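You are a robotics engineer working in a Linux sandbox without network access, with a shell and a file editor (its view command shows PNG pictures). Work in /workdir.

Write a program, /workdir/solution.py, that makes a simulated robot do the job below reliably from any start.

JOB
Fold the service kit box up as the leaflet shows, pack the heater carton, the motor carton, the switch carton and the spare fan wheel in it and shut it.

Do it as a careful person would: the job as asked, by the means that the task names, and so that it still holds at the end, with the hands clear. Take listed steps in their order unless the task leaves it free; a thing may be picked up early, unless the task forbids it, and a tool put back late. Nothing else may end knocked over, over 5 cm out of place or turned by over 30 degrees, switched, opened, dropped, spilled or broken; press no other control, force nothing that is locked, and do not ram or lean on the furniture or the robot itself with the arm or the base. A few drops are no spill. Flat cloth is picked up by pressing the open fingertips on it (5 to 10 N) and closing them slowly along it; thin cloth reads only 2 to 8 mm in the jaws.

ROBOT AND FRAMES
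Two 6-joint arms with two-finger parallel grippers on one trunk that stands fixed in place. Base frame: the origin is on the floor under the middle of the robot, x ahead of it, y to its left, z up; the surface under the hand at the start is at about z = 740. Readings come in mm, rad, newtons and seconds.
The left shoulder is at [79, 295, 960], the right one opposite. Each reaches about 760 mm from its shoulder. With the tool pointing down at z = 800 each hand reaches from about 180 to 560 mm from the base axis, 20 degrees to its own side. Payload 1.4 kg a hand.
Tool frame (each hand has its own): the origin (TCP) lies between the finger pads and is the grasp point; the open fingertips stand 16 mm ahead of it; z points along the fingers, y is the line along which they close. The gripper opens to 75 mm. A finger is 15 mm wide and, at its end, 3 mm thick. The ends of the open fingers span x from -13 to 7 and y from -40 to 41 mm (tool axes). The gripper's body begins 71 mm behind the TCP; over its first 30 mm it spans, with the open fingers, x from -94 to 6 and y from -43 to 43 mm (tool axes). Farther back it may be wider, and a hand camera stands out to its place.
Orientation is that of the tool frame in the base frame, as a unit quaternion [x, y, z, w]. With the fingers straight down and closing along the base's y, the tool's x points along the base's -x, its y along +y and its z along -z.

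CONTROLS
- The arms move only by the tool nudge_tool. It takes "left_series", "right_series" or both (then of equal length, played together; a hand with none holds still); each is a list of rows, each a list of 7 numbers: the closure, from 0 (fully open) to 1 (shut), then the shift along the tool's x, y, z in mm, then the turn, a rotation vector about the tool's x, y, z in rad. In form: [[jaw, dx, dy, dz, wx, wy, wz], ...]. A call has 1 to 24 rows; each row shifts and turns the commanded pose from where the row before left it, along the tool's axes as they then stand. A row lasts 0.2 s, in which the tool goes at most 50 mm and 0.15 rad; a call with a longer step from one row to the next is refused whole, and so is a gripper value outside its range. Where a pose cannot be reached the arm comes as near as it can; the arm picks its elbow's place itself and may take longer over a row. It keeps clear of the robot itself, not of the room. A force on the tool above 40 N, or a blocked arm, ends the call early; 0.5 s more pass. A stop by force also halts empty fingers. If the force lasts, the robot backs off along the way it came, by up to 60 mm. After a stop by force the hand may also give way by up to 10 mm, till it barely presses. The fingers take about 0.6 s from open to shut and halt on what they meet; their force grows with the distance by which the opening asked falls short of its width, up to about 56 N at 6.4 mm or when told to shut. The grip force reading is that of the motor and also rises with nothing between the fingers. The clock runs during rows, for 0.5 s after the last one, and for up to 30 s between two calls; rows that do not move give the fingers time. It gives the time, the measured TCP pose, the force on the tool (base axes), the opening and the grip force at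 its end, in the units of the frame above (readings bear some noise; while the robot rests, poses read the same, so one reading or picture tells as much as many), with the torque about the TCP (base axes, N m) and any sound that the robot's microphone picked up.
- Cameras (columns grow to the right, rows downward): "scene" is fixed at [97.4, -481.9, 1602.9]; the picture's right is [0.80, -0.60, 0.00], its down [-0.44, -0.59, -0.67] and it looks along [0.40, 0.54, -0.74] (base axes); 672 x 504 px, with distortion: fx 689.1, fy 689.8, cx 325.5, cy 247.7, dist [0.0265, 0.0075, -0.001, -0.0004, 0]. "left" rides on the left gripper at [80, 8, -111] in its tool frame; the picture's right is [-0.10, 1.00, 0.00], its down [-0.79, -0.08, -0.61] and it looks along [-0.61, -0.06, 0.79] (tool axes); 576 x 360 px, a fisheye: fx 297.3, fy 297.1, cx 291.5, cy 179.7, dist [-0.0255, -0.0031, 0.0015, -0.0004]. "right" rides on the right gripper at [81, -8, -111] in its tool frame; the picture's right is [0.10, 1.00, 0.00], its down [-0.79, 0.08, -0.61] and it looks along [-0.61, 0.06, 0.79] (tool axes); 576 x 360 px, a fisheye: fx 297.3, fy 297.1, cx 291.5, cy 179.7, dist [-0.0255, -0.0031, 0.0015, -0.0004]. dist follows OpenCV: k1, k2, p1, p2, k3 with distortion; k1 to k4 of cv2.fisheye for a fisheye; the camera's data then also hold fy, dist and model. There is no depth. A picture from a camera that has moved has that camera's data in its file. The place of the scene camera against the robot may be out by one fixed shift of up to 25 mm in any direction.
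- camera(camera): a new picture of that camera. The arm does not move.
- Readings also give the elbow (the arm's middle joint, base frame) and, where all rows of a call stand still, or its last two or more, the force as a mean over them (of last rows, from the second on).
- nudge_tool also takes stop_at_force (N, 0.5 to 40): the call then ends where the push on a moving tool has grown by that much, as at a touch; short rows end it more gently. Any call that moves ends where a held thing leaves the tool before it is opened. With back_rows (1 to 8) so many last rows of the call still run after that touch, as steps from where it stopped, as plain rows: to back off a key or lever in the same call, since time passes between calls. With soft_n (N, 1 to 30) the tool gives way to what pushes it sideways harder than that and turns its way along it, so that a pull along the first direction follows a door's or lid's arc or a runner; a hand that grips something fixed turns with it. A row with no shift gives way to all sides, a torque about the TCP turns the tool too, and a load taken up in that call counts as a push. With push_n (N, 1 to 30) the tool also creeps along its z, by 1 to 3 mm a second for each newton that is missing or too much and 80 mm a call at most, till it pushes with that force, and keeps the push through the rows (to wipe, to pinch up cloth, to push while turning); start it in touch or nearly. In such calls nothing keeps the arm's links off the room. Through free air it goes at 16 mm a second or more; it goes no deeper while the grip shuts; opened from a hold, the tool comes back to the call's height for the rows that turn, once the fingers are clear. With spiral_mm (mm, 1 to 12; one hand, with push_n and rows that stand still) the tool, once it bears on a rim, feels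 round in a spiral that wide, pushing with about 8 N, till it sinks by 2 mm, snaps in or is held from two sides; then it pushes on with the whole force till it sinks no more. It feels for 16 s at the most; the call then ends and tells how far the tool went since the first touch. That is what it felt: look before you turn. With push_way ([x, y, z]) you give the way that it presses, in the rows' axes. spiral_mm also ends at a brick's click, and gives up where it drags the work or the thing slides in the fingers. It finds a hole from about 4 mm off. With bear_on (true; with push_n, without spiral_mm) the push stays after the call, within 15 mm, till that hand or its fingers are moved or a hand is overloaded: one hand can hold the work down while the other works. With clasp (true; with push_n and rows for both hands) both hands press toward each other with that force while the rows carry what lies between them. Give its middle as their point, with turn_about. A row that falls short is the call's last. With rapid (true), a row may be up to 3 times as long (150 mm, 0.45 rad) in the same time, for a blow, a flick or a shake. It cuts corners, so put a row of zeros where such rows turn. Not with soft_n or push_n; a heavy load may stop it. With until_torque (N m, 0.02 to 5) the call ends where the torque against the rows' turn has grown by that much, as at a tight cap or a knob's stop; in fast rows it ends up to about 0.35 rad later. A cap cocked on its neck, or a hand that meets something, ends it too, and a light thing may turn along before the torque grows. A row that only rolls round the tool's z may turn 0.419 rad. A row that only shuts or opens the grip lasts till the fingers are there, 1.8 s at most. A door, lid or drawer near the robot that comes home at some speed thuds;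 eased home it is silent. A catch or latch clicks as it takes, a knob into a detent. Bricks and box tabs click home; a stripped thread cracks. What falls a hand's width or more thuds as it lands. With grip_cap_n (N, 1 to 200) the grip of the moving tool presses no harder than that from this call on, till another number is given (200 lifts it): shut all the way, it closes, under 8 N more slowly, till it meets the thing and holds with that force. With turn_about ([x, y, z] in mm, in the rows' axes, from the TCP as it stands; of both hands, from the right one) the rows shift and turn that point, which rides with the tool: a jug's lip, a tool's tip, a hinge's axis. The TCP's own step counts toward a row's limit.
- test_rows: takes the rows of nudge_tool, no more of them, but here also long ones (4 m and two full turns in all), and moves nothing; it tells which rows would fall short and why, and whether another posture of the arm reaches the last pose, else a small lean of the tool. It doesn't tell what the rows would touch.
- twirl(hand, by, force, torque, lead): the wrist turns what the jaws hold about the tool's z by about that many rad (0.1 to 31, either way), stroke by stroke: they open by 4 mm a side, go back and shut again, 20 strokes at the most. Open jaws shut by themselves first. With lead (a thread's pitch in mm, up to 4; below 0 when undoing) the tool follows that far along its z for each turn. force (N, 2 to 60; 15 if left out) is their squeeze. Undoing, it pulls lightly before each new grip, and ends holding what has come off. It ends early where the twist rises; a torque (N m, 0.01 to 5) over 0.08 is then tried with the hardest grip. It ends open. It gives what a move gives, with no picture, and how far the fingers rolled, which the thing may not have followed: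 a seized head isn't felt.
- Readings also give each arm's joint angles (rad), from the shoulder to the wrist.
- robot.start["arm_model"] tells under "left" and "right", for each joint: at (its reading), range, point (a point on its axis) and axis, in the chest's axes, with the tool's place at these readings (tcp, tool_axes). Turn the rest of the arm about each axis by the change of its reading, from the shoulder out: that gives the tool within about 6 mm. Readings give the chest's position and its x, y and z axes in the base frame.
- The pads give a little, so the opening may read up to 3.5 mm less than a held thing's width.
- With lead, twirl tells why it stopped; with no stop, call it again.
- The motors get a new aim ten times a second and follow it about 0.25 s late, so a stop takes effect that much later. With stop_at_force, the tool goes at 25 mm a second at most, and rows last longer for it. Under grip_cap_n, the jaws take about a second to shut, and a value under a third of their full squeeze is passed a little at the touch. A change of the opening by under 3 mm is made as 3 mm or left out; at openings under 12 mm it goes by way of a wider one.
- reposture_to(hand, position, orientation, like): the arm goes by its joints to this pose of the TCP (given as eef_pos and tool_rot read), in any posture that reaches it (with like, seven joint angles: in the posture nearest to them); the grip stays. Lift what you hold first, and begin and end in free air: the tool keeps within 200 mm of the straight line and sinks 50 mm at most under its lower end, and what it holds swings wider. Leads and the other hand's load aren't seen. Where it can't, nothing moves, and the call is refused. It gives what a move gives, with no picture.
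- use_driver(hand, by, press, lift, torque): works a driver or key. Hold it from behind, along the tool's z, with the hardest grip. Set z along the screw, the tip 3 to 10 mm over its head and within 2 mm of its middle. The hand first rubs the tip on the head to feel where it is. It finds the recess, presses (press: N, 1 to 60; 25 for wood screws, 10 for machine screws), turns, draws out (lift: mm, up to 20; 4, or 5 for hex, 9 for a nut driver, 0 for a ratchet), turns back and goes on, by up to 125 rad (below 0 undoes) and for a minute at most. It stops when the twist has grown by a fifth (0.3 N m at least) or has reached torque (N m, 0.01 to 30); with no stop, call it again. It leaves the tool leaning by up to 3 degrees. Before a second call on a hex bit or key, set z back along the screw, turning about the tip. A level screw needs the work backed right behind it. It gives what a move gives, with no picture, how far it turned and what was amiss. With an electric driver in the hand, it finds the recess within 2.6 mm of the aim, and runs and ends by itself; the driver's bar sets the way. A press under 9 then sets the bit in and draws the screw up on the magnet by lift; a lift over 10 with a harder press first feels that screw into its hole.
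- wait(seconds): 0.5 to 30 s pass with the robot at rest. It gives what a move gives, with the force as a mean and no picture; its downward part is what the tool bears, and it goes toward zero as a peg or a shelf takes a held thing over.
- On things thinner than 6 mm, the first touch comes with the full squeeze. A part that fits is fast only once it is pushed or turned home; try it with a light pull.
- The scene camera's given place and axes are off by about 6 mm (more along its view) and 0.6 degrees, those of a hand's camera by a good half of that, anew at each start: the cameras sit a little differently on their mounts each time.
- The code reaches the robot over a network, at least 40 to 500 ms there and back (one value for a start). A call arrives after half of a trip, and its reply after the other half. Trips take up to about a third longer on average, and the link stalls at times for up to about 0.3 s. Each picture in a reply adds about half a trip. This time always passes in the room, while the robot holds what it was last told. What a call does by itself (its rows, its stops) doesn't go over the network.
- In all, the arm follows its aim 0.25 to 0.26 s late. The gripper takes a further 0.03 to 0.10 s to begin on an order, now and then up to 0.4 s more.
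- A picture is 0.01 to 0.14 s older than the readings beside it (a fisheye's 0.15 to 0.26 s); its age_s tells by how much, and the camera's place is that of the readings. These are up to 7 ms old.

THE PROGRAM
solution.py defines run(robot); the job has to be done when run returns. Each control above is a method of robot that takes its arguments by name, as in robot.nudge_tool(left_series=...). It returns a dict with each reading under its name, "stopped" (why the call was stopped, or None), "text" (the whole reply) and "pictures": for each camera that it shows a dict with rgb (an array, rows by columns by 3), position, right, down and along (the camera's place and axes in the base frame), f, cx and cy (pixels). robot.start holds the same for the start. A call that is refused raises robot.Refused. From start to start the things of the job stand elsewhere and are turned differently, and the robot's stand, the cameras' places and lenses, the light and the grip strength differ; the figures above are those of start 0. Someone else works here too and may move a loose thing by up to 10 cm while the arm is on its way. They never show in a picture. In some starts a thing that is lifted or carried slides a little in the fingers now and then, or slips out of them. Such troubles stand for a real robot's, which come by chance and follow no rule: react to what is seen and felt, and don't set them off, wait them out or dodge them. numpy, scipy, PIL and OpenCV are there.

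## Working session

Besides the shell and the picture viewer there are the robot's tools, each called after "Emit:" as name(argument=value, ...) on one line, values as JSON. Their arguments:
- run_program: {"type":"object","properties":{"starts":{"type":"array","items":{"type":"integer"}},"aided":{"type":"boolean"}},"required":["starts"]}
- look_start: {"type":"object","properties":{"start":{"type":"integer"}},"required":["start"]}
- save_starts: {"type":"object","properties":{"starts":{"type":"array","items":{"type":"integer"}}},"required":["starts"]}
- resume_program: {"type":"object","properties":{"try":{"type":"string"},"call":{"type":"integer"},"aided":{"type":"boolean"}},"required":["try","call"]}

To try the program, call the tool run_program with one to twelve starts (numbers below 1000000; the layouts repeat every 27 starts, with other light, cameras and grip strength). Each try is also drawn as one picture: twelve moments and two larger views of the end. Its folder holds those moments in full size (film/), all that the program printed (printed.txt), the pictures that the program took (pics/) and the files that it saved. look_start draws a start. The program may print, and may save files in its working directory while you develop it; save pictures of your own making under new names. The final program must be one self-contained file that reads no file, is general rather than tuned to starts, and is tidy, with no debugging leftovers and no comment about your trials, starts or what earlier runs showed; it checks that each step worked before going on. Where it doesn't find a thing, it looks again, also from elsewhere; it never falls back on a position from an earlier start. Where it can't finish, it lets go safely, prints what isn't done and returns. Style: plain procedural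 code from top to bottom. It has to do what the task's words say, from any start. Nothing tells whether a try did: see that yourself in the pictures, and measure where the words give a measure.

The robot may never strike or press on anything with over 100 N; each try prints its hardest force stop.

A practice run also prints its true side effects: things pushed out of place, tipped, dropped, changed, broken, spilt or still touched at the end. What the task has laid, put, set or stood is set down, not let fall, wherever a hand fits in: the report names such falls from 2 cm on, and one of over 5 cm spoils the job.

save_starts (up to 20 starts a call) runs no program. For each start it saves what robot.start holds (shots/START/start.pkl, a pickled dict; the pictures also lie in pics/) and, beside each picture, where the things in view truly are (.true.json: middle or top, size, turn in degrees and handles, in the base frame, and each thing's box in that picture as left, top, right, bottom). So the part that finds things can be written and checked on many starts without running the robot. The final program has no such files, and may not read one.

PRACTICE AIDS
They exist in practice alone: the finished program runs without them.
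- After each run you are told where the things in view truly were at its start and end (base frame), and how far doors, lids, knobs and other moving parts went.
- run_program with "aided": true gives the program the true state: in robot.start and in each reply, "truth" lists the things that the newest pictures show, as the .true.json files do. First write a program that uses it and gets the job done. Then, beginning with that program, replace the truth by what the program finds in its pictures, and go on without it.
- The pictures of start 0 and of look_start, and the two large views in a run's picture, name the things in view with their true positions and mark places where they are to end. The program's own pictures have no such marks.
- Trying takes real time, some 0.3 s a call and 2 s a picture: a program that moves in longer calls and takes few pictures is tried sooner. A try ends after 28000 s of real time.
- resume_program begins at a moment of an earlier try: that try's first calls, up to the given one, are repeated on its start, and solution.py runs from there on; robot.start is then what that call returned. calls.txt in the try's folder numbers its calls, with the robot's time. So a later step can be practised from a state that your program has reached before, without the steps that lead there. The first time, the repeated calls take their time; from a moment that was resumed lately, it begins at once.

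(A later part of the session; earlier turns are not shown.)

```bash
cd /workdir/dev; cat vis0.py lib.py
```

```text
from scipy.ndimage import map_coordinates, gaussian_filter
MOUNT={'left':(np.array([[-0.0974,0.9952,0.0003],[-0.787,-0.0769,-0.6121],[-0.6092,-0.0598,0.7907]]).T,np.array([80.3,7.9,-110.6])),
 'right':(np.array([[0.0975,0.9952,0.0004],[-0.7867,0.0773,-0.6125],[-0.6096,0.0595,0.7905]]).T,np.array([80.5,-7.8,-111.6]))}
def finger_model():
    Z=np.array([15.,14,12,10,8,6,4,2,0,-3,-6,-10,-14,-18,-22,-26,-30,-35,-40,-45])
    T=np.array([2.4,2.6,3.0,3.3,3.7,4.0,4.4,4.7,5.1,5.6,6.2,6.9,8.4,10.1,11.8,13.4,15.1,17.2,19.3,21.3])
    T=(37.5+T)*(1+2.8/(148+(Z-16)*.79))-37.5
    ZF=np.array([10.,6,2,-2,-6,-10,-15,-20,-25,-30,-35,-40]); XF=np.array([-13.6,-16.9,-20.2,-22.7,-25.2,-27.7,-30.7,-34.0,-37.0,-40.1,-44.6,-48.1])+2.5
    P=[];Tn=[];N=[]
    for sg in (1,-1):
        for i,z in enumerate(Z): P.append([5,sg*(37.5+T[i]),z]); Tn.append([0,sg*np.gradient(T,Z)[i],1]); N.append([0,sg,0])
        for i,z in enumerate(ZF): P.append([XF[i],sg*37.5,z]); Tn.append([np.gradient(XF,ZF)[i],0,1]); N.append([-1,0,0])
        for k in (1.4,1.7,2.): P.append([5,sg*(37.5+k),16]); Tn.append([0,1,0]); N.append([0,0,1])
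    return np.array(P),np.array(Tn),np.array(N)
def calibrate(h,c):
    R0,p0=MOUNT[h]; R0=Ro.from_matrix(R0).as_matrix()
    P,Tn,N=finger_model(); im=c['rgb'].astype(np.float32); g=gaussian_filter(np.log(im.max(2)+10),0.6); lin=gaussian_filter(im.max(2),.5)
    f=lambda x,X:lens(c,(X-p0-x[3:])@(Ro.from_rotvec(x[:3]).as_matrix()@R0))
    def normals(x):
        u=f(x,P); t=f(x,P+Tn*.1)-u; n=np.c_[t[:,1],-t[:,0]]; n/=np.linalg.norm(n,axis=1)[:,None]; n*=np.sign(((f(x,P+N*.1)-u)*n).sum(1))[:,None]; return u,n
    best=-1e9; n=normals(np.zeros(6))[1]
    for a in np.arange(-12,12.1,1.5):
      for b in np.arange(-12,12.1,1.5):
        for d in (-6,0,6):
            y=np.r_[0,0,0,R0@[a,b,d]]; u=lens(c,(P-p0-y[3:])@R0); S=lambda q:map_coordinates(g,q.T[::-1],order=1)
            sc=np.clip(S(u+2.5*n)-S(u-2*n),-.5,.5).sum()
            if sc>best: best,x=sc,y
    for rg in (6,3,2):
        u,n=normals(x); s=np.arange(-rg,rg+.01,.1); smp=lambda d:map_coordinates(lin,[(u[:,1,None]+n[:,1,None]*(s+d)),(u[:,0,None]+n[:,0,None]*(s+d))],order=1)
        sc=smp(.75)-smp(-.75); k=sc.argmax(1); good=(sc.max(1)>12)&(k>0)&(k<len(s)-1); tg=u+n*s[k][:,None]
        for it in range(4):
            r=((f(x,P)-tg)*n).sum(1); J=np.array([(((f(x+e,P)-tg)*n).sum(1)-r)/e.sum() for e in np.diag([1e-4]*3+[1e-2]*3)]).T
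            w=good/(1+(r/(rg/4))**2)/.4**2; L=np.diag([1/.005**2]*3+[1/3.**2]*3)
            x=x-np.linalg.solve(J.T@(J*w[:,None])+L,J.T@(w*r)+L@x)
    return Ro.from_rotvec(x[:3]).as_matrix()@R0,p0+x[3:],(good&(abs(r)<1)).mean()
def outline(step=4,skip=()):
    P=[];N=[]
    polys=[np.array(v[3],np.float32) for v in PANELS.values()]
    for name,poly in list(zip(PANELS,polys))+[('slot',np.array(s,np.float32)) for s in SLOTS]:
        if name in skip: continue
        for a,b in zip(poly,np.roll(poly,-1,0)):
            L=np.linalg.norm(b-a)
            if L<8: continue
            n=np.array([b[1]-a[1],a[0]-b[0]])/L
            for t in (np.arange(int(L/step))+0.5)/int(L/step):
                p=a+(b-a)*t
                if name!='slot' and any(cv2.pointPolygonTest(q,tuple(map(float,p+n*d)),False)>=0 for q in polys for d in (1,4)): continue
                P.append([*p,3]);N.append([*n,0])
    return np.array(P,float),np.array(N,float)
def flatfit(c,Rc,pc,PN,ranges=(25,12,6,3,3)):
    P0,N=PN
    im=c['rgb'].astype(np.float32); g=gaussian_filter(im[...,0],0.6); ok=gaussian_filter(im[...,0]-im[...,2]*1.15,1)
    for rg in ranges:
        P=P0.copy(); P[((pc-P)*N).sum(1)>0,2]=1.5
        f=lambda R,p,X:lens(c,(X-p)@R)
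        u=f(Rc,pc,P); t=f(Rc,pc,P+np.cross(N,[0,0,1]))-u; n=np.c_[t[:,1],-t[:,0]]; n/=np.linalg.norm(n,axis=1)[:,None]; n*=np.sign(((f(Rc,pc,P+N)-u)*n).sum(1))[:,None]
        s=np.arange(-rg,rg+.01,.25); smp=lambda I,d:map_coordinates(I,[(u[:,1,None]+n[:,1,None]*(s+d)),(u[:,0,None]+n[:,0,None]*(s+d))],order=1,cval=0)
        sc=(smp(g,-.75)-smp(g,.75))*(smp(ok,-2.5)>20)*(smp(g,2.5)>0)
        k=sc.argmax(1); d=s[k]; good=(sc.max(1)>20)&(k>0)&(k<len(s)-1)&(smp(im[...,1]-im[...,0],4)[np.arange(len(k)),k]>10)
        tg=u+n*d[:,None]
        for it in range(5):
            r=((f(Rc,pc,P)-tg)*n).sum(1); J=[]
            for j in range(6):
                e=np.zeros(6); e[j]=1e-3 if j<3 else 1e-1
                J.append((((f(Ro.from_rotvec(e[:3]).as_matrix()@Rc,pc+e[3:],P)-tg)*n).sum(1)-r)/e[j])
            J=np.array(J).T; w=good/(1+(r/(rg/4))**2)
            x=-np.linalg.solve(J.T@(J*w[:,None])+np.diag([100]*3+[.01]*3),J.T@(w*r)); Rc=Ro.from_rotvec(x[:3]).as_matrix()@Rc; pc=pc+x[3:]
    return Rc,pc,good,r
KP=np.array([80,80,80,10,10,10.])
import json, os
from scipy.optimize import least_squares
class S: pass
HANDS=('left','right'); UP=np.array([0,0,1.]); EX=np.array([1.,0,0]); EY=np.array([0,1.,0]); TABLE=740.
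def log(*a): print(*a,file=S.log); S.log.flush()
def keep(r):
    if r.get('truth') is not None: S.truth={t['name'].replace('service kit box ',''):t for t in r['truth']}
def read(h): return np.array(S.r[h+'_eef_pos'],float),Ro.from_quat(S.r[h+'_tool_rot']).as_matrix()
def true_of(h,q,cal):
    p,R=fk(h,q+cal[:6])[:2]; return p+cal[6:],R
def now(h): return true_of(h,ik(h,*read(h))[0],S.cal[h])
def joints(h,p,R): return ik(h,p-S.cal[h][6:],R)[0]-S.cal[h][:6]
def opening(h): return S.r[h+'_opening']
def short(n): return ''.join(w[0] for w in n.split())+(n[-2] if n.endswith('wall') else '')
def status(tag):
    b=S.truth.get('service kit box',{})
    ang=' '.join(f"{short(n)}={t['now']:.0f}" for n,t in S.truth.items() if 'now' in t and abs(t['now'])>0.6 and abs(t['now']-S.shown.get(n,0))>.6)
    S.shown.update({n:t['now'] for n,t in S.truth.items() if 'now' in t and abs(t['now']-S.shown.get(n,0))>.6})
    o,B=S.box
    hs=' '.join(f"{h[0]}:{np.round(B.T@(now(h)[0]+16*now(h)[1][:,2]-o)).astype(int).tolist()} e{np.round(B.T@(now(h)[0]-S.want[h][0])).astype(int).tolist()} F{np.round(B.T@S.r[h+'_force']).astype(int).tolist()} o{opening(h):.0f} g{S.r[h+'_finger_force']:.0f}" for h in S.show).replace(', ',',')
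    bx=f"{' '.join(str(int(x)) for x in b.get('centre',[]))} y{b.get('yaw',0):.0f} t{b.get('tilt')}"
    ex=[l for l in S.r['text'].split('\n') if not l.startswith(('time_s','left_','right_','chest','left joints allow','right joints allow','stopped in row','stops so far'))]
    log(f"#{S.n} {tag} {hs} | {bx if bx!=S.bx else ''} {ang}"+(f" STOP {S.r['stopped'][:160]}" if S.r['stopped'] else '')+''.join('\n      >> '+l for l in ex)); S.bx=bx
def call(name,**kw):
    r=getattr(S.robot,name)(**kw); S.n+=1; keep(r)
    if name not in('camera','test_rows'): S.r=r
    return r
def way(p,R,w=None,F=None,at=None): return (np.array(p,float),R,w,F,at)
def inbox(p,R,w=None,F=None,at=None):
    o,B=S.box; return way(o+B@p,B@R,w,None if F is None else B@F,None if at is None else o+B@at)
def command(h,t):
    p,R,w,F,at=t; q=joints(h,p,R)
    if F is not None:
        at=p+16*R[:,2] if at is None else at
        q=q+jac(h,q+S.cal[h][:6],at-S.cal[h][6:]).T@np.r_[F[:3],F[3:] if len(F)>3 else (0,0,0)]/KP
    return fk(h,q)[:2]
def move(tag='',step=25,turn=0.12,**kw):
    ways={h:kw.pop(h) for h in HANDS if h in kw}
    ways={h:([w] if isinstance(w,tuple) else w) for h,w in ways.items()}
    m=max(len(w) for w in ways.values()); rows={h:[] for h in ways}; poses={h:[] for h in ways}
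    cur={h:(*S.cmd[h],S.jaw[h]) for h in ways}
    for i in range(m):
        seg={}; n=1
        for h,w in ways.items():
            t=w[min(i,len(w)-1)]; p,R,j=cur[h]; S.want[h]=t
            t=(*command(h,t),j if t[2] is None else float(np.clip(1-t[2]/75,0,1)))
            v=Ro.from_matrix(R.T@t[1]).as_rotvec(); seg[h]=(t,v)
            n=max(n,int(np.ceil(np.linalg.norm(t[0]-p)/step-1e-6)),int(np.ceil(np.linalg.norm(v)/turn-1e-6)))
        for h,(t,v) in seg.items():
            p,R,j=cur[h]; Rk=R
            for k in range(1,n+1):
                rows[h].append([float(x) for x in (np.clip(j+(t[2]-j)*k/n,0,1),*(Rk.T@(t[0]-p)/n),*(v/n))]); Rk=R@Ro.from_rotvec(v*k/n).as_matrix()
                poses[h].append((p+(t[0]-p)*k/n,Rk))
            cur[h]=t
    for h in ways:
        mg=min(margin(h,*q) for q in poses[h])
        if mg<0.02: log('   MARGIN',tag,h,round(mg,2),np.round(ik(h,*min(poses[h],key=lambda q:margin(h,*q)))[0],2))
    N=len(next(iter(rows.values())))
    for a in range(0,N,24):
        r=call('nudge_tool',**{h+'_series':rows[h][a:a+24] for h in ways},**kw)
        for h in ways:
            e=min(a+24,N)-1; S.cmd[h]=poses[h][e]; S.jaw[h]=rows[h][e][0]
        if r['stopped'] or 'out of reach' in r['text']:
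            status(tag); dump(); raise RuntimeError('stopped')
    status(tag)
def swing(tag,step=40,**ways):
    out={}
    for h,t in ways.items():
        q0=joints(h,*S.want[h][:2]); q1=joints(h,*t[:2]); out[h]=[way(*true_of(h,q0+(q1-q0)*k/6,S.cal[h]),t[2]) for k in range(1,7)]
    move(tag,step=step,turn=.145,**out)
def wait(s=0.5,tag='wait'): call('wait',seconds=s); status(tag)
def pic(c): return call('camera',camera=c)['pictures'][c]
KEEP=('cal','mount','cmd','jaw','want','box','ang','n','shown','F','K','items')
def dump(name=None):
    pickle.dump({k:getattr(S,k,None) for k in KEEP},open(f'state_{name or S.n}.pkl','wb')); log('   DUMP',name,S.n)
def begin(robot,state=None):
    S.robot=robot; S.r=robot.start; S.log=open('log.txt','w'); S.n=0; S.truth={}; S.show=HANDS; S.shown={}; S.bx=''; keep(S.r)
    if state:
        for k,v in pickle.loads(state).items(): setattr(S,k,v)
        return
    S.cal={h:np.zeros(9) for h in HANDS}; S.cmd={h:read(h) for h in HANDS}; S.jaw={h:0. for h in HANDS}; S.want={h:way(*read(h)) for h in HANDS}; S.mount={}; S.ang={}
    for h in HANDS:
        R,p,q=calibrate(h,robot.start['pictures'][h]); S.mount[h]=(R,p); log(h,np.round(p-MOUNT[h][1],1),round(q,2))
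    b=S.truth['service kit box']; S.box=(np.array([*b['centre'][:2],TABLE]),rot(UP,b['yaw']))
def look(h,skip=(),ranges=(25,12,6,3,3)):
    c=pic(h); o,B=S.box; Rm,pm=S.mount[h]; p,R=now(h)
    Rc,pc,good,r=flatfit(c,B.T@R@Rm,B.T@(p+R@pm-o),outline(skip=skip),ranges)
    Rb=Rc@Rm.T; pb=pc-Rb@pm; B=R@Rb.T; S.box=(p-B@pb,B); w=opening(h)/2
    log('   look',h[0],good.sum(),round(np.median(abs(r[good])),2),'tips',*[np.round(pb+Rb@[0,s*w,16],1).tolist() for s in (1,-1)],'box',np.round(S.box[0],1),np.round(np.degrees(B[:2,2]),1),round(np.degrees(np.arctan2(B[1,0],B[0,0])),1))
    return pb,Rb
def home(h,w=75): return way([300,330*SIDE[h],930],frame(-UP,-EX),w)
def pointing(h,p,lean,side=0,roll=0):
    rad=unit([p[0]-60,p[1]-300*SIDE[h],0]); return frame(-UP+rad*np.tan(np.radians(lean))+np.cross(UP,rad)*np.tan(np.radians(side)),rot(UP,roll)@-rad)
def calibrate_arms():
    seen=[]; o0,B0=S.box
    swing('home',left=home('left'),right=home('right'))
    for h in HANDS:
        S.show=(h,); mid=o0+B0@[0,55,0]
        for lean,side,roll,z in ((10,0,0,150),(30,25,-60,100),(5,-25,60,100),(35,-10,20,70)):
            p=mid+[0,50*SIDE[h],z]; R=pointing(h,p,lean,side*SIDE[h],roll*SIDE[h])
            while margin(h,p,R)<.15: p=p-unit([p[0]-60,p[1]-300*SIDE[h],0])*10
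            swing('cal',**{h:way(p,R)}); seen.append((h,ik(h,*read(h))[0],*look(h)))
        swing('home',**{h:home(h)})
    def res(x):
        o=o0+[x[0],x[1],0]; B=Ro.from_rotvec(UP*x[2]).as_matrix()@B0; r=[x[3:]/np.tile([.02,.02,.02,.05,.05,.05,12,12,5],2)]
        for h,q,pb,Rb in seen:
            p,R=true_of(h,q,x[3:].reshape(2,9)[HANDS.index(h)]); r+=[(o+B@pb-p)/1.,Ro.from_matrix(B@Rb@R.T).as_rotvec()/.005]
        for h,cal in zip(HANDS,x[3:].reshape(2,9)):
            p,R=home(h)[:2]; r.append((true_of(h,ik(h,p,R)[0],cal)[0]-p)/5)
        return np.concatenate(r)
    s=least_squares(res,np.zeros(21),x_scale='jac'); x=s.x
    S.cal=dict(zip(HANDS,x[3:].reshape(2,9))); S.box=(o0+[x[0],x[1],0],Ro.from_rotvec(UP*x[2]).as_matrix()@B0)
    for h in HANDS: S.want[h]=way(*true_of(h,ik(h,*S.cmd[h])[0],S.cal[h])); log(h,np.round(np.degrees(S.cal[h][:6]),1),np.round(S.cal[h][6:],1))
    log('cal rms',round(np.sqrt(np.mean(s.fun[18:]**2)),2),np.round(x[:3],2))
def tip(p,R,w=None,F=None): return way(np.asarray(p,float)-16*R[:,2],R,w,F)
def tip_now(h): p,R=now(h); return p+16*R[:,2]
def drag(o1,yaw1):
    o,B=S.box; yaw0=np.degrees(np.arctan2(B[1,0],B[0,0])); d=(yaw1-yaw0+180)%360-180
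    spots={S.F:np.array([0,-45,3.]),S.K:np.array([0,165,3.])}; S.show=HANDS
    def spot(h,t,z=0):
        p=o+(o1-o)*t+rot(UP,yaw0+d*t+1e-9)@spots[h]; p[2]=TABLE+3+z; return p
    at=lambda h,p,P=0,shift=0:tip(p+shift,pointing(h,p,25),0,-UP*P)
    swing('over',**{h:at(h,spot(h,0,70)) for h in HANDS}); move('down',**{h:at(h,spot(h,0,14)) for h in HANDS})
    move('press',step=4,**{h:[at(h,spot(h,0,0)),at(h,spot(h,0,0),5)] for h in HANDS})
    for h in HANDS: spots[h]=rot(UP,-yaw0+1e-9)@(tip_now(h)-o)
    n=int(max(np.linalg.norm(o1-o),abs(d)*2)/20)+1
    move('drag',step=8,**{h:[at(h,spot(h,k/n),5) for k in range(1,n+1)] for h in HANDS}); shift={h:np.zeros(3) for h in HANDS}
    for i in range(4):
        e={h:(spot(h,1)-tip_now(h))*[1,1,0] for h in HANDS}
        if max(map(np.linalg.norm,e.values()))<4: break
        for h in HANDS: shift[h]+=e[h]
        move('more',step=6,**{h:at(h,spot(h,1),5,shift[h]) for h in HANDS})
    move('lift',step=8,**{h:[at(h,tip_now(h),5),at(h,tip_now(h)),at(h,tip_now(h)+UP*15)] for h in HANDS})
    move('up',**{h:at(h,tip_now(h)+UP*70) for h in HANDS})
    S.box=(o1,rot(UP,yaw1))
def hinge(name):
    _,pt,ax,poly=PANELS[name]; ax=np.array([*ax,0.]); out=np.cross(UP,ax)
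    return np.array([*pt,1.5]),ax,out,max(np.array([[*q,0] for q in poly])@out)-np.array([*pt,0])@out-3*(name=="inner")
```

```bash
cd /workdir/dev; cat geo.py ops.py e1.py mk.sh
```

```text
from scipy.spatial import cKDTree
def poses(ang):
    T={'floor':(np.eye(3),np.zeros(3))}
    for n,(par,pt,ax,_) in PANELS.items():
        if par:
            R=rot([*ax,0],ang.get(n,0)); c=np.array([*pt,1.5]); T[n]=(T[par][0]@R,T[par][1]+T[par][0]@(c-R@c))
    return T
def hand_shape():
    P=[]
    for s in (1,-1):
        for z,t,x0 in [(16,3,-7),(8,4.5,-13),(0,6,-18),(-10,7.5,-25),(-20,12,-31),(-30,16,-38),(-40,20,-46),(-50,24,-56),(-64,24,-70)]:
            for x in np.linspace(x0,5,max(2,int((5-x0)/14)+1)): P+=[(x,0,z,s),(x,s*t*(1 if x>-10 else .7),z,s)]
    P+=[(x,y,z,0) for x in np.linspace(-94,6,6) for y in np.linspace(-52,52,6) for z in (-71,-101)]
    P+=[(-44+36*np.cos(a),36*np.sin(a),z,0) for z in (-120,-145,-170,-195) for a in np.arange(0,6.28,.63)]
    P+=[(x,0,-125,0) for x in (10,30,50)]+[(88+20*i,26*j,-121+20*k,0) for i in(-1,0,1) for j in(-1,0,1) for k in(-1,0,1)]
    return np.array(P,float)
HAND=hand_shape()
def hand_points(t):
    p,R,w=t[:3]; return p+(HAND[:,:3]+np.outer(HAND[:,3],[0,w/2,0]))@R.T
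def arm_points(h,t):
    J=ik(h,*t[:2])[2]; ring=np.r_[np.eye(3),-np.eye(3)]*38
    return np.vstack([hand_points(t)]+[a+(b-a)*k+ring for a,b,n in ((J[1],J[2],8),(J[2],J[3],3)) for k in np.linspace(0,1,n)])
def polydist(q,poly):
    a=np.array(poly,float); b=np.roll(a,-1,0); d=b-a
    t=np.clip(((q[:,None]-a)*d).sum(2)/(d*d).sum(1),0,1); e=np.linalg.norm(q[:,None]-a-t[...,None]*d,axis=2).min(1)
    cr=((a[:,1]>q[:,None,1])!=(b[:,1]>q[:,None,1]))&(q[:,None,0]<a[:,0]+(q[:,None,1]-a[:,1])*d[:,0]/np.where(d[:,1]==0,1,d[:,1]))
    return np.where(cr.sum(1)%2==1,0,e)
def card_gap(P,ang,skip=()):
    o,B=S.box; P=(P-o)@B; gap=99
    for n,(Rn,tn) in poses(ang).items():
        q=(P-tn)@Rn; q=q[abs(q[:,2])<30]
        if n not in skip and len(q): gap=min(gap,np.hypot(polydist(q[:,:2],PANELS[n][3]),q[:,2]-1.5).min()-1.5)
    return gap
def reach(h,t):
    m=9
    for p,R in [t[:2]]+([command(h,t)] if t[3] is not None else []):
        q,res,J=ik(h,p,R); m=min(m,np.min(q-LO),np.min(HI-q),res/100,(min(J[2][0],J[3][0])-165)/200)
    m=min(m,(120-np.linalg.norm(p-t[0]))/100,(.36-Ro.from_matrix(R@t[1].T).magnitude())*3)
    return min(m,(hand_points(t)[HAND[:,2]<-45,2].min()-TABLE)/100)
def ranked(options,least=0.):
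    """options: (hand, ways, penalty, data); best first, as (score, hand, ways, data)"""
    out=[(min(.3,min(reach(h,t) for t in ways)),pen,h,ways,d) for h,ways,pen,d in options]
    return sorted([(m-pen,h,ways,d) for m,pen,h,ways,d in out if m>least],key=lambda o:-o[0])
def swept(h,ways):
    return np.vstack([arm_points(h,t) for t in ways]+[arm_points(h,(*command(h,t),t[2])) for t in ways if t[3] is not None])
def pair(work,holds):
    """the best working option with the best holding option that keeps clear of it"""
    best=(-9,None,None); pts={}
    for w in work[:40]:
        if w[0]<=best[0]: break
        tree=cKDTree(swept(w[1],w[2]))
        for i,k in enumerate(holds):
            if min(w[0],k[0])+.2*(w[0]+k[0])-.12<=best[0]: break
            if k[1]==w[1]: continue
            if i not in pts: pts[i]=swept(k[1],k[2])
            gap=tree.query(pts[i],distance_upper_bound=70)[0].min(); s=min(w[0],k[0],(gap-28)/100)+.2*(w[0]+k[0])-.12
            if s>best[0]: best=(s,w,k,gap)
    log('   pair',round(best[0],2),round(best[1][0],2),best[1][1],best[1][3],round(best[2][0],2),best[2][3],np.round(best[3]))
    return best[1:3]
import itertools
TRUE={'sideR':'right side','sideL':'left side','flap':'lid flap','wingR':'right lid wing','wingL':'left lid wing','fearR':'right front ear','fearL':'left front ear','bearR':'right back ear','bearL':'left back ear','front':'front wall','top':'wall top','inner':'inner wall','back':'back wall','lid':'lid'}
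def tang(n): return S.truth[TRUE[n]]['now']
def btip(p,R,w=None,F=None): return inbox(np.asarray(p,float)-16*R[:,2],R,w,F)
def scoop_pose(name,at,R0,a,tilt,w,P,dz=0,wc=None):
    c,ax,out,L=hinge(name); A=np.array([*at,3.+dz+6*abs(R0[2,0])])-out*a; T=rot(ax,tilt); R=T@R0
    return inbox(A+T@out*w/2-16*R[:,2],R,w if wc is None else wc,-UP*P,A)
def push_pose(name,at,R0,phi,lam,s,Fr=0,Ft=0,off=(0,0),w=30):
    """the outer finger's tip `s` past the panel's edge"""
    c,ax,out,L=hinge(name); T=rot(ax,phi); Q=rot(ax,-lam); R=Q@R0
    p=np.array([*at,1.5])+T@(out*L-UP*1.5)-s*rot(ax,max(phi,90-lam))@out+out*off[0]+UP*off[1]
    return inbox(p-Q@out*w/2-16*R[:,2],R,w,-T@out*Fr+T@UP*Ft,p)
def upright(name,lean,flip):
    c,ax,out,L=hinge(name); return rot(out,lean)@frame(-UP,flip*ax)
def truebox():
    b=S.truth['service kit box']; S.box=(np.array([b['centre'][0]+2,b['centre'][1]+.8,TABLE]),rot(UP,b['yaw']))
    S.ang.update({n:tang(n) for n in TRUE if TRUE[n] in S.truth})
def go_home(h):
    if np.linalg.norm(S.want[h][0]-home(h)[0])>15: swing('home',**{h:home(h)})
def other(h): return HANDS[h=='left']
def press_pose(h,at,shape,P=0,dz=0,F=0):
    o,B=S.box; p=o+B@at; R=pointing(h,p,*shape); return tip(p+UP*(dz+4*np.hypot(*R[:2,2])),R,0,P*unit(-UP+.2*R[:,2])+F if P else None)
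def holds(h,spots,P=20,skip=('floor',)):
    """spots: (place, penalty)"""
    opts=ranked([(h,[press_pose(h,np.array(at),(l,s,r),P),press_pose(h,np.array(at),(l,s,r),dz=70)],pen+(l+abs(s))/900,(np.array(at),(l,s,r),P)) for at,pen in spots for l in (10,25,40) for s in (-25,0,25) for r in (0,-55,55,-105,105)])
    return [o for o in opts if card_gap(hand_points(o[2][0]),S.ang,skip)>8]
def hold(h,at,shape,P=20):
    swing('over',**{h:press_pose(h,at,shape,dz=75)}); move('near',**{h:press_pose(h,at,shape,dz=12)})
    move('hold',step=5,**{h:[press_pose(h,at,shape),press_pose(h,at,shape,P)]})
def retract(h,dz=70,w=None):
    p,R=S.want[h][:2]; move('up',step=15,**{h:[way(p,R,w),way(p+UP*dz,R)]})
def scoops(name,spots,hands=HANDS):
    L=hinge(name)[3]
    return ranked([(h,[scoop_pose(name,at,upright(name,l,f),4,t,L+10,P,dz) for t,P,dz in ((-4,0,60),(-4,20,0),(28,18,0))],abs(l)/400,(at,l,f)) for h in hands for at in spots for l in range(-35,36,7) for f in (1,-1)])
def pushes(name,spots,hands=HANDS):
    L=hinge(name)[3]; opts=[]
    for h,at,l,f,lam in itertools.product(hands,spots,range(-42,43,14),(1,-1),(0,12,25)):
        ways=[push_pose(name,at,upright(name,l,f),*x) for x in ((10,lam,6,0,0,(10,60)),(10,lam,6,7),(112,0,12,0,4))]
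        opts.append((h,ways,abs(l)/900+(25-lam)/300,(at,l,f,lam)))
    return ranked(opts)
def scoop(h,name,at,lean,flip):
    L=hinge(name)[3]; R0=upright(name,lean,flip); P=lambda *x,**k:scoop_pose(name,at,R0,*x,**k); S.show=(h,)
    swing('over',**{h:P(8,0,64,0,70)}); pic(h)
    move('near',step=20,**{h:P(8,-4,L+16,0,14)})
    move('down',step=4,**{h:[P(7,-4,L+16,0,0),P(7,-4,L+16,20)]})
    move('close',step=2,grip_cap_n=30,**{h:[P(0,-4,L,20,wc=L-11)]*5})
    move('t8',step=4,turn=.04,**{h:P(0,8,L,20,wc=L-11)})
    move('t18',step=4,turn=.04,**{h:P(0,18,L,18,wc=L-11)})
    move('t30',step=5,turn=.05,**{h:P(0,30,L,14,wc=L-11)})
    move('open',step=8,turn=.08,**{h:[P(0,30,L,3,wc=L-3),P(0,30,L,0,4,wc=L+12),P(12,15,75,0,12),P(12,0,75,0,60)]}); pic(h); truebox()
def plan_side(name,hands):
    s=1 if name[-1]=='R' else -1; work=pushes(name,[(s*86.5,y) for y in (-45,45)],hands)
    return pair(work,[o for h in hands for o in holds(other(h),[((s*x,y,3.),(35-x)/1500) for x in (35,-10,-50) for y in (-45,0,45)])])
def fold_side(name,hands=HANDS):
    s=1 if name[-1]=='R' else -1; L=hinge(name)[3]; truebox()
    sc,h,_,d=scoops(name,[(s*86.5,y) for y in (-40,40)],hands)[0]; log('scoop',round(sc,2),h,d); go_home(other(h)); scoop(h,name,*d)
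    (_,h,_,(at,lean,flip,lam)),(_,k,_,hd)=plan_side(name,hands); go_home(k); R0=upright(name,lean,flip)
    B=lambda f,s,*x,**k:push_pose(name,at,R0,f,lam*np.clip((112-f)/50,0,1),s,*x,**k)
    f0=S.ang[name]; s0=(L*np.sin(np.radians(f0))-1-6*abs(R0[2,0]))/np.cos(np.radians(lam))
    swing('over',**{h:B(f0,s0,off=(10,60))}); S.show=(k,); hold(k,*hd); S.show=HANDS; pic(h)
    move('near',step=12,**{h:B(f0,s0,off=(10,14))}); move('down',step=4,**{h:B(f0,s0,off=(10,0))})
    both=lambda ts:{h:ts,k:[press_pose(k,*hd,F=-t[3]*[1,1,0]) for t in ts]}
    move('under',step=5,**both([B(f0,s0),B(f0,s0,7)]))
    for f,s,Fr,Ft in ((25,s0,7,3),(40,s0+3,5,4),(60,15,1,4),(80,18,0,4),(95,15,0,4),(105,12,0,4),(112,12,0,4)):
        move(f'f{f}',step=8,**both([B(f,s,Fr,Ft)]))
    pic(h); move('back',step=8,**both([B(70,12)])); wait(1); wait(8)
    retract(h); retract(k); pic(h); pic(k); truebox()
def run(robot):
    begin(robot,STATE)
    for name,spots in (('sideR',[(86.5,-40),(86.5,40)]),('sideL',[(-86.5,-40),(-86.5,40)]),('inner',[(0,-125)]),('wingR',[(82,196)]),('wingL',[(-82,196)]),('flap',[(0,246)])):
        truebox(); sc,h,_,d=scoops(name,spots)[0]; log('=== scoop',name,round(sc,2),h,d); go_home(other(h)); scoop(h,name,*d)
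    dump('scooped')
#!/bin/bash
# mk.sh exp.py [RUN state]  : builds solution.py; with RUN and state name embeds that state for resume_program
cd /workdir; cat dev/kin.py dev/cam.py dev/box.py dev/vis0.py dev/lib.py dev/geo.py dev/ops.py > solution.py
if [ -n "$2" ]; then python3 - $2 $3 >> solution.py <<'P'
import sys,glob,pickle
d=glob.glob(f'runs/{int(sys.argv[1]):03d}_*')[0]; b=open(f'{d}/state_{sys.argv[2]}.pkl','rb').read(); print('STATE=',repr(b)); print(d[5:],'call',pickle.loads(b)['n'],file=sys.stderr)
P
else echo "STATE=None" >> solution.py; fi
cat $1 >> solution.py; python3 -c "import ast;ast.parse(open('solution.py').read())"
```

View /workdir/v/leaf.png

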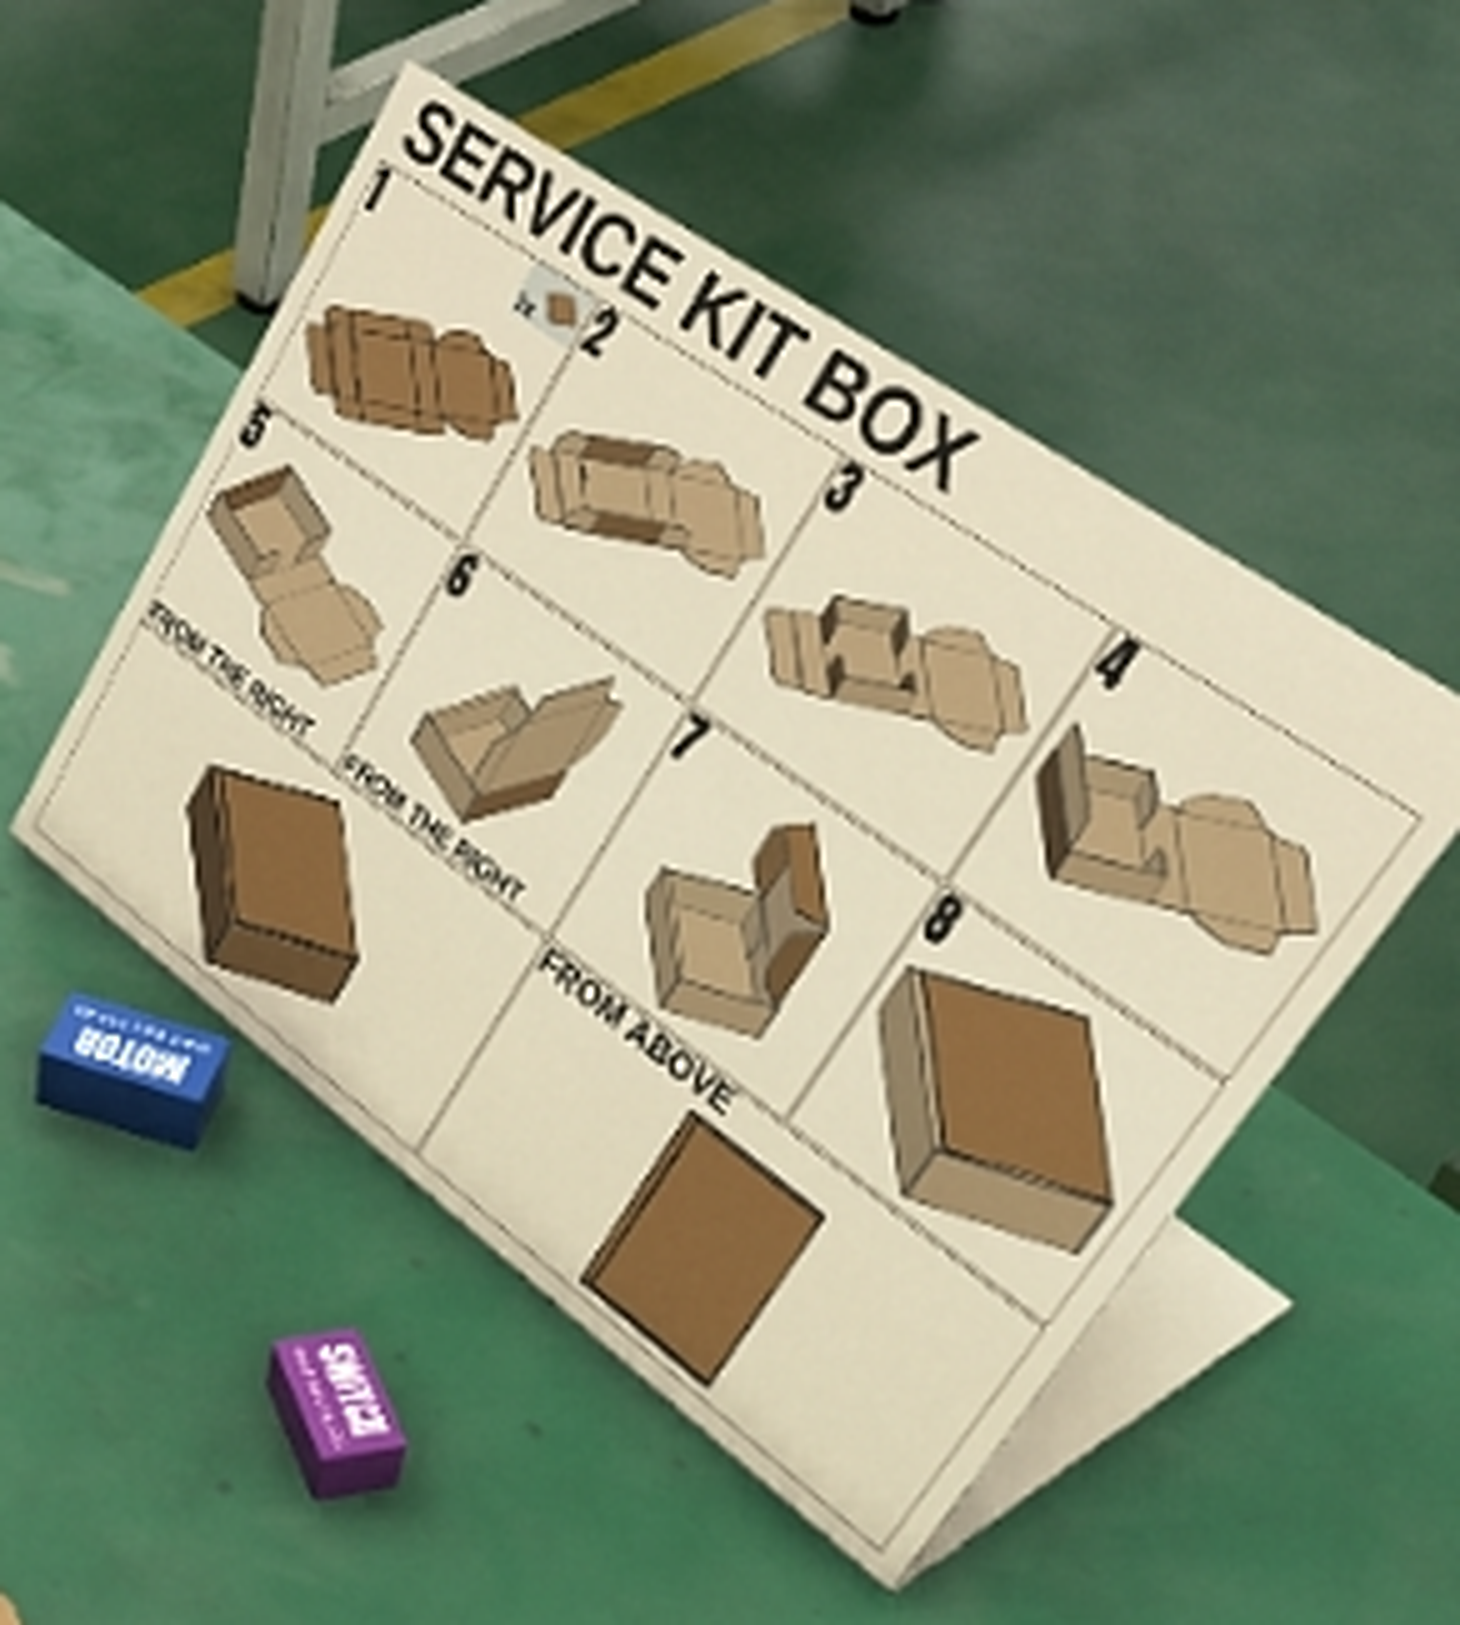

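View /workdir/start0/pics/000_scene.png

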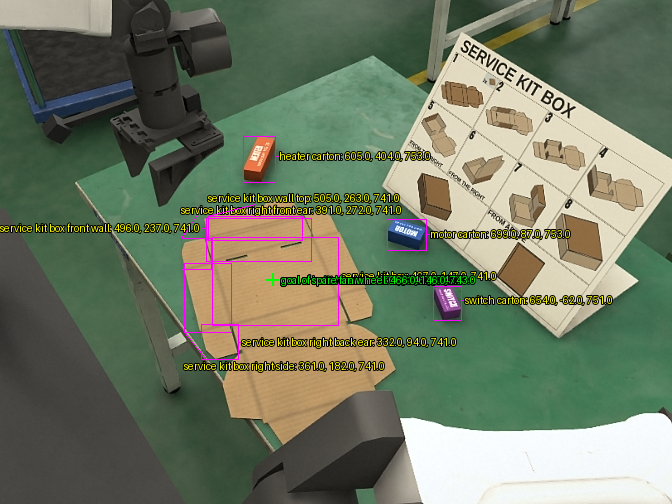

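```bash
cd /workdir; cat runs/028*/log.txt; cat dev/e_scoop1.py; cat runs/014*/log.txt | head -80
```

```text
=== scoop sideR 0.3 left ((86.5, -40), 0, 1)
#32 over l:[110,-41,73] e[0,-1,0] F[1,-2,1] o64 g0 | 411 39 742 y177 t0 
#34 near l:[109,-39,17] e[-1,0,2] F[-3,1,0] o64 g0 |  
#35 down l:[116,-40,0] e[3,-1,-1] F[-6,1,21] o64 g0 |  
#36 close l:[119,-40,0] e[8,0,-1] F[0,1,20] o41 g19 | 410 40 742 y178 t0 
#37 t8 l:[118,-40,6] e[7,0,0] F[3,0,19] o41 g18 |  rs=11
#38 t18 l:[116,-40,11] e[6,0,1] F[4,-1,17] o41 g18 | 410 40 741 y178 t0 rs=21
#39 t30 l:[112,-40,17] e[5,1,2] F[4,-1,14] o41 g17 |  rs=32
#40 open l:[112,-39,61] e[0,1,-2] F[-3,3,-2] o75 g0 | 412 40 742 y177 t0 rs=10
=== scoop sideL -0.07 left ((-86.5, -40), -35, 1)
#42 over l:[-110,-40,77] e[1,1,1] F[3,0,0] o64 g0 |  
#44 near l:[-111,-39,21] e[0,1,3] F[-3,1,0] o64 g0 |  
#46 down l:[-110,-44,-3] e[2,-3,-7] F[2,1,19] o64 g0 |  
#47 close l:[-115,-43,-2] e[-4,-3,-6] F[0,0,19] o40 g10 | 414 41 742 y177 t0 ls=1
#48 t8 l:[-112,-44,1] e[-2,-4,-8] F[-3,0,18] o38 g0 |  
#49 t18 l:[-111,-44,5] e[-1,-4,-9] F[-5,3,14] o37 g0 |  
#50 t30 l:[-108,-43,9] e[-1,-2,-9] F[-4,3,10] o37 g0 |  
#51 open l:[-113,-40,69] e[-1,0,2] F[7,0,1] o75 g0 | 412 41 742 y178 t0 
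=== scoop inner 0.3 left ((0, -125), 0, -1)
#53 over l:[-1,-148,72] e[-1,1,-1] F[-2,0,1] o65 g0 |  
#55 near l:[-2,-147,18] e[-2,0,3] F[-4,1,-1] o62 g0 |  
#56 down l:[-1,-152,-2] e[0,-2,-3] F[-1,3,19] o62 g0 |  
#57 close l:[0,-154,-2] e[0,-6,-3] F[4,-2,18] o37 g18 | 412 44 742 y178 t0 iwl=1
#58 t8 l:[-1,-153,4] e[-1,-6,-2] F[2,-3,18] o37 g17 |  iwl=10
#59 t18 l:[-2,-151,7] e[-1,-4,-3] F[0,-1,16] o34 g0 |  
#60 t30 l:[-2,-149,12] e[-2,-4,-3] F[2,-2,13] o34 g0 |  
#61 open l:[-2,-150,61] e[-2,0,-2] F[0,2,-1] o74 g0 | 410 37 742 y178 t0 
=== scoop wingR 0.3 right ((82, 196), 0, -1)
#63 home l:[120,-289,172] e[-3,0,-2] F[-3,1,0] o74 g0 |  
#64 over r:[106,195,75] e[0,-1,2] F[4,3,1] o64 g0 |  
#66 near r:[101,196,18] e[-1,0,3] F[0,-1,1] o56 g0 |  
#67 down r:[108,196,1] e[5,0,0] F[-4,-1,18] o56 g0 |  
#68 close r:[112,197,1] e[9,1,0] F[0,0,19] o32 g17 | 408 37 742 y177 t0 rlw=2
#69 t8 r:[110,196,4] e[8,0,-2] F[4,2,18] o29 g0 |  
#70 t18 r:[109,196,7] e[8,0,-2] F[3,1,16] o28 g0 |  
#71 t30 r:[107,196,11] e[7,0,-2] F[4,2,12] o28 g0 |  
#72 open r:[108,197,63] e[0,1,0] F[-2,-1,-1] o75 g0 | 411 37 742 y178 t0 
=== scoop wingL 0.18 right ((-82, 196), 0, 1)
#74 over r:[-104,195,75] e[2,-1,2] F[8,3,0] o65 g0 |  
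#76 near r:[-100,196,18] e[2,0,3] F[9,5,1] o56 g0 |  
#77 down r:[-103,194,-1] e[0,-2,-2] F[7,2,18] o56 g0 |  
#78 close r:[-105,193,0] e[-3,-3,-2] F[3,-1,18] o33 g23 | 411 38 742 y178 t0 llw=2
#79 t8 r:[-103,192,3] e[-1,-4,-3] F[-3,-2,17] o29 g0 | 411 37 742 y178 t0 
#80 t18 r:[-102,192,5] e[-1,-4,-4] F[-3,-1,16] o29 g0 |  
#81 t30 r:[-100,192,7] e[-1,-4,-5] F[-4,-1,9] o29 g0 |  
#82 open r:[-107,196,65] e[1,0,2] F[9,5,0] o75 g0 | 409 37 742 y177 t0 
=== scoop flap 0.3 right ((0, 246), 0, 1)
#84 over r:[0,271,72] e[0,1,-1] F[-5,-2,0] o65 g0 |  
#86 near r:[0,265,18] e[0,-1,3] F[1,0,2] o56 g0 |  
#87 down r:[2,270,-1] e[1,3,-2] F[0,-2,20] o56 g0 |  
#88 close r:[1,274,0] e[1,7,-2] F[4,2,18] o33 g18 | 408 36 742 y177 t0 lf=1
#89 t8 r:[1,271,5] e[1,5,-1] F[1,3,20] o32 g17 |  lf=11
#90 t18 r:[1,269,7] e[1,4,-3] F[1,2,16] o29 g0 | 408 35 742 y177 t0 
#91 t30 r:[1,267,10] e[0,3,-3] F[4,5,12] o29 g0 |  
#92 open r:[0,271,62] e[0,-1,-1] F[-4,-1,-2] o75 g0 | 408 42 742 y177 t0 
   DUMP scooped 93
def run(robot):
    setup(robot); h='right'; S.show=(h,); S.box=boxframe(); o,B=S.box
    out=np.array([0,1.,0]); ax=np.cross(out,UP)
    R0=frame(-UP,[1,0,0]); sg=np.sign(R0[:,1]@out)
    def pose(tipA,tilt,w,P=0):
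        Rb=rot(ax,tilt)@R0; p,R=aim(h,tipA-Rb@[0,-sg*(w/2+1),16],Rb)
        return (*loaded(h,p,R,p+R@[0,-sg*w/2,16],-P*UP),1-w/75)
    A=lambda y,z:np.array([-30.,y,z])
    go('over',**{h:pose(A(222,120),0,75)}); see(h)
    go('over',**{h:pose(A(222,25),-5,70)},step=12); see(h)
    go('over',**{h:pose(A(222,14),-5,70)},step=5); see(h)
    go('down',**{h:pose(A(222,6),-5,70,4)},step=4); see(h)
    go('down',**{h:pose(A(222,3),-4,70,12)},step=4); see(h)
    go('down',**{h:pose(A(222,3),-3,70,20)},step=4); see(h)
    go('close',**{h:pose(A(224,3),-3,60,20)},step=2,grip_cap_n=25); see(h)
    for t,w in ((-1,57),(1,54),(4,51),(8,50),(13,49),(19,48),(26,47),(33,46)):
        go(f't{t}',**{h:pose(A(284-w,3),t,w,20)},step=3,turn=.03); log('      grip',S.r[h+'_finger_force'])
        if t in(1,8,19,33): see(h,skip=('flap',))
    go('open',**{h:pose(A(230,3),33,75,10)},step=3); wait(2); pic(h)
    go('up',**{h:pose(A(230,60),20,75)},step=10); wait(5); pic(h)
left [0.4 0.6 5.5] 0.9571428571428572
right [ 3.3 -1.6 -0.1] 0.9571428571428572
#1 over r:[414,-256,878] e[-2,0,2] F[-4,0,-1] o75 | 423 6 741 y172 t0 
   see  161 0.24 tips [-25.4, 219.7, 120.6] [-22.9, 294.5, 118.3] z [-1.5 -1.7] off [ 1.7 -1.9 -1.9] [-3.5  3.4 -2.2]
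#3 over r:[421,-258,782] e[1,1,3] F[0,0,1] o69 | 423 6 741 y172 t0 
   see  84 0.23 tips [-33.6, 223.2, 29.3] [-33.5, 292.2, 23.7] z [ 0.7 -4.7] off [ 1.8 -0.7 -1.9] [-0.6  2.4 -0.1]
#5 over r:[417,-257,767] e[0,0,0] F[3,0,0] o69 | 423 6 741 y172 t0 
   see  72 0.23 tips [-29.9, 223.7, 14.1] [-29.8, 292.7, 8.3] z [-0.4 -4.8] off [ 1.7 -0.9 -2. ] [-1.1  1.8  0.2]
#7 down r:[416,-258,758] e[1,2,7] F[-1,0,3] o69 | 423 6 741 y172 t0 
   see  69 0.23 tips [-28.8, 225.0, 5.1] [-28.7, 293.6, -0.3] z [-0.1 -4.5] off [ 1.9 -1.  -2.2] [-0.8  2.4  0.4]
#9 down r:[416,-259,756] e[7,9,24] F[0,2,13] o69 | 423 6 741 y172 t0 
   see  67 0.2 tips [-28.6, 224.9, 2.5] [-28.8, 293.6, -0.5] z [ 0.  -2.5] off [ 2.1 -1.1 -2.2] [-0.5  3.8  0.8]
#11 down r:[416,-258,756] e[13,16,38] F[-2,0,21] o69 | 423 6 742 y172 t0 
   see  68 0.2 tips [-28.3, 224.9, 2.3] [-28.5, 293.7, -0.1] z [-0. -2.] off [ 2.  -1.1 -2.3] [-0.5  3.   1.3]
#13 close r:[416,-257,756] e[13,13,39] F[-2,0,20] o60 | 423 3 742 y172 t0 
   see  60 0.06 tips [-28.5, 225.3, 2.2] [-28.6, 285.7, -0.3] z [ 0.2 -2.4] off [ 2.2 -1.2 -2.2] [-0.2  2.3  1.1]
#15 t-1 r:[416,-257,756] e[12,11,38] F[-2,-2,19] o59 | 423 3 742 y172 t0 lf=2
      grip 13.0
#16 t1 r:[416,-257,758] e[11,9,38] F[-2,-2,21] o57 | 423 3 742 y172 t0 lf=4
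      grip 17.1
   see  40 0.21 tips [-27.5, 228.4, 3.0] [-26.9, 284.9, 3.9] z [-0.3  1. ] off [ 1.5 -1.5 -2.8] [-1.7  2.2  2. ]
#18 t4 r:[416,-257,759] e[8,6,40] F[-3,-2,20] o54 | 423 3 742 y172 t0 lf=8
      grip 17.6
#19 t8 r:[417,-256,762] e[7,2,42] F[1,-3,21] o52 | 423 4 742 y172 t0 lf=12
      grip 12.1
   see  41 0.22 tips [-28.4, 233.5, 1.8] [-28.3, 285.3, 7.5] z [0.5 6.3] off [ 2.1 -1.6 -2.4] [-1.8  1.3 -0.9]
#21 t13 r:[418,-255,764] e[4,-4,42] F[-2,-2,21] o50 | 423 4 742 y172 t0 lf=19
      grip 9.9
#22 t19 r:[418,-251,767] e[0,-9,47] F[-3,-1,20] o50 | 423 4 742 y172 t0 lf=27
      grip 6.2
   see  44 0.22 tips [-28.6, 235.0, 1.7] [-28.5, 282.3, 17.3] z [-0.2 17.9] off [ 2.1 -2.2 -2.4] [-2.5  0.2 -2.6]
#24 t26 r:[420,-248,770] e[-4,-17,53] F[-2,-3,20] o48 | 423 4 742 y172 t0 lf=35
      grip 4.0
#25 t33 r:[421,-244,772] e[-8,-21,61] F[-3,-2,20] o46 | 423 4 742 y172 t0 lf=13
      grip 0.0
   see  42 0.22 tips [-27.7, 236.6, 3.0] [-27.7, 275.4, 27.7] z [ 0.5 30.7] off [ 2.  -2.  -2.4] [-4.7 -1.2 -3.6]
#27 open r:[420,-254,783] e[-5,-16,32] F[-1,-1,9] o74 | 423 4 742 y172 t0 lf=13
#28 wait r:[420,-254,783] e[-5,-16,32] F[0,-1,9] o74 | 423 4 742 y172 t0 lf=13
#30 up r:[422,-253,829] e[1,2,-3] F[2,1,0] o75 | 423 6 742 y172 t0 lf=13
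#31 wait r:[422,-253,829] e[1,2,-3] F[2,0,0] o75 | 423 6 742 y172 t0 lf=13
```

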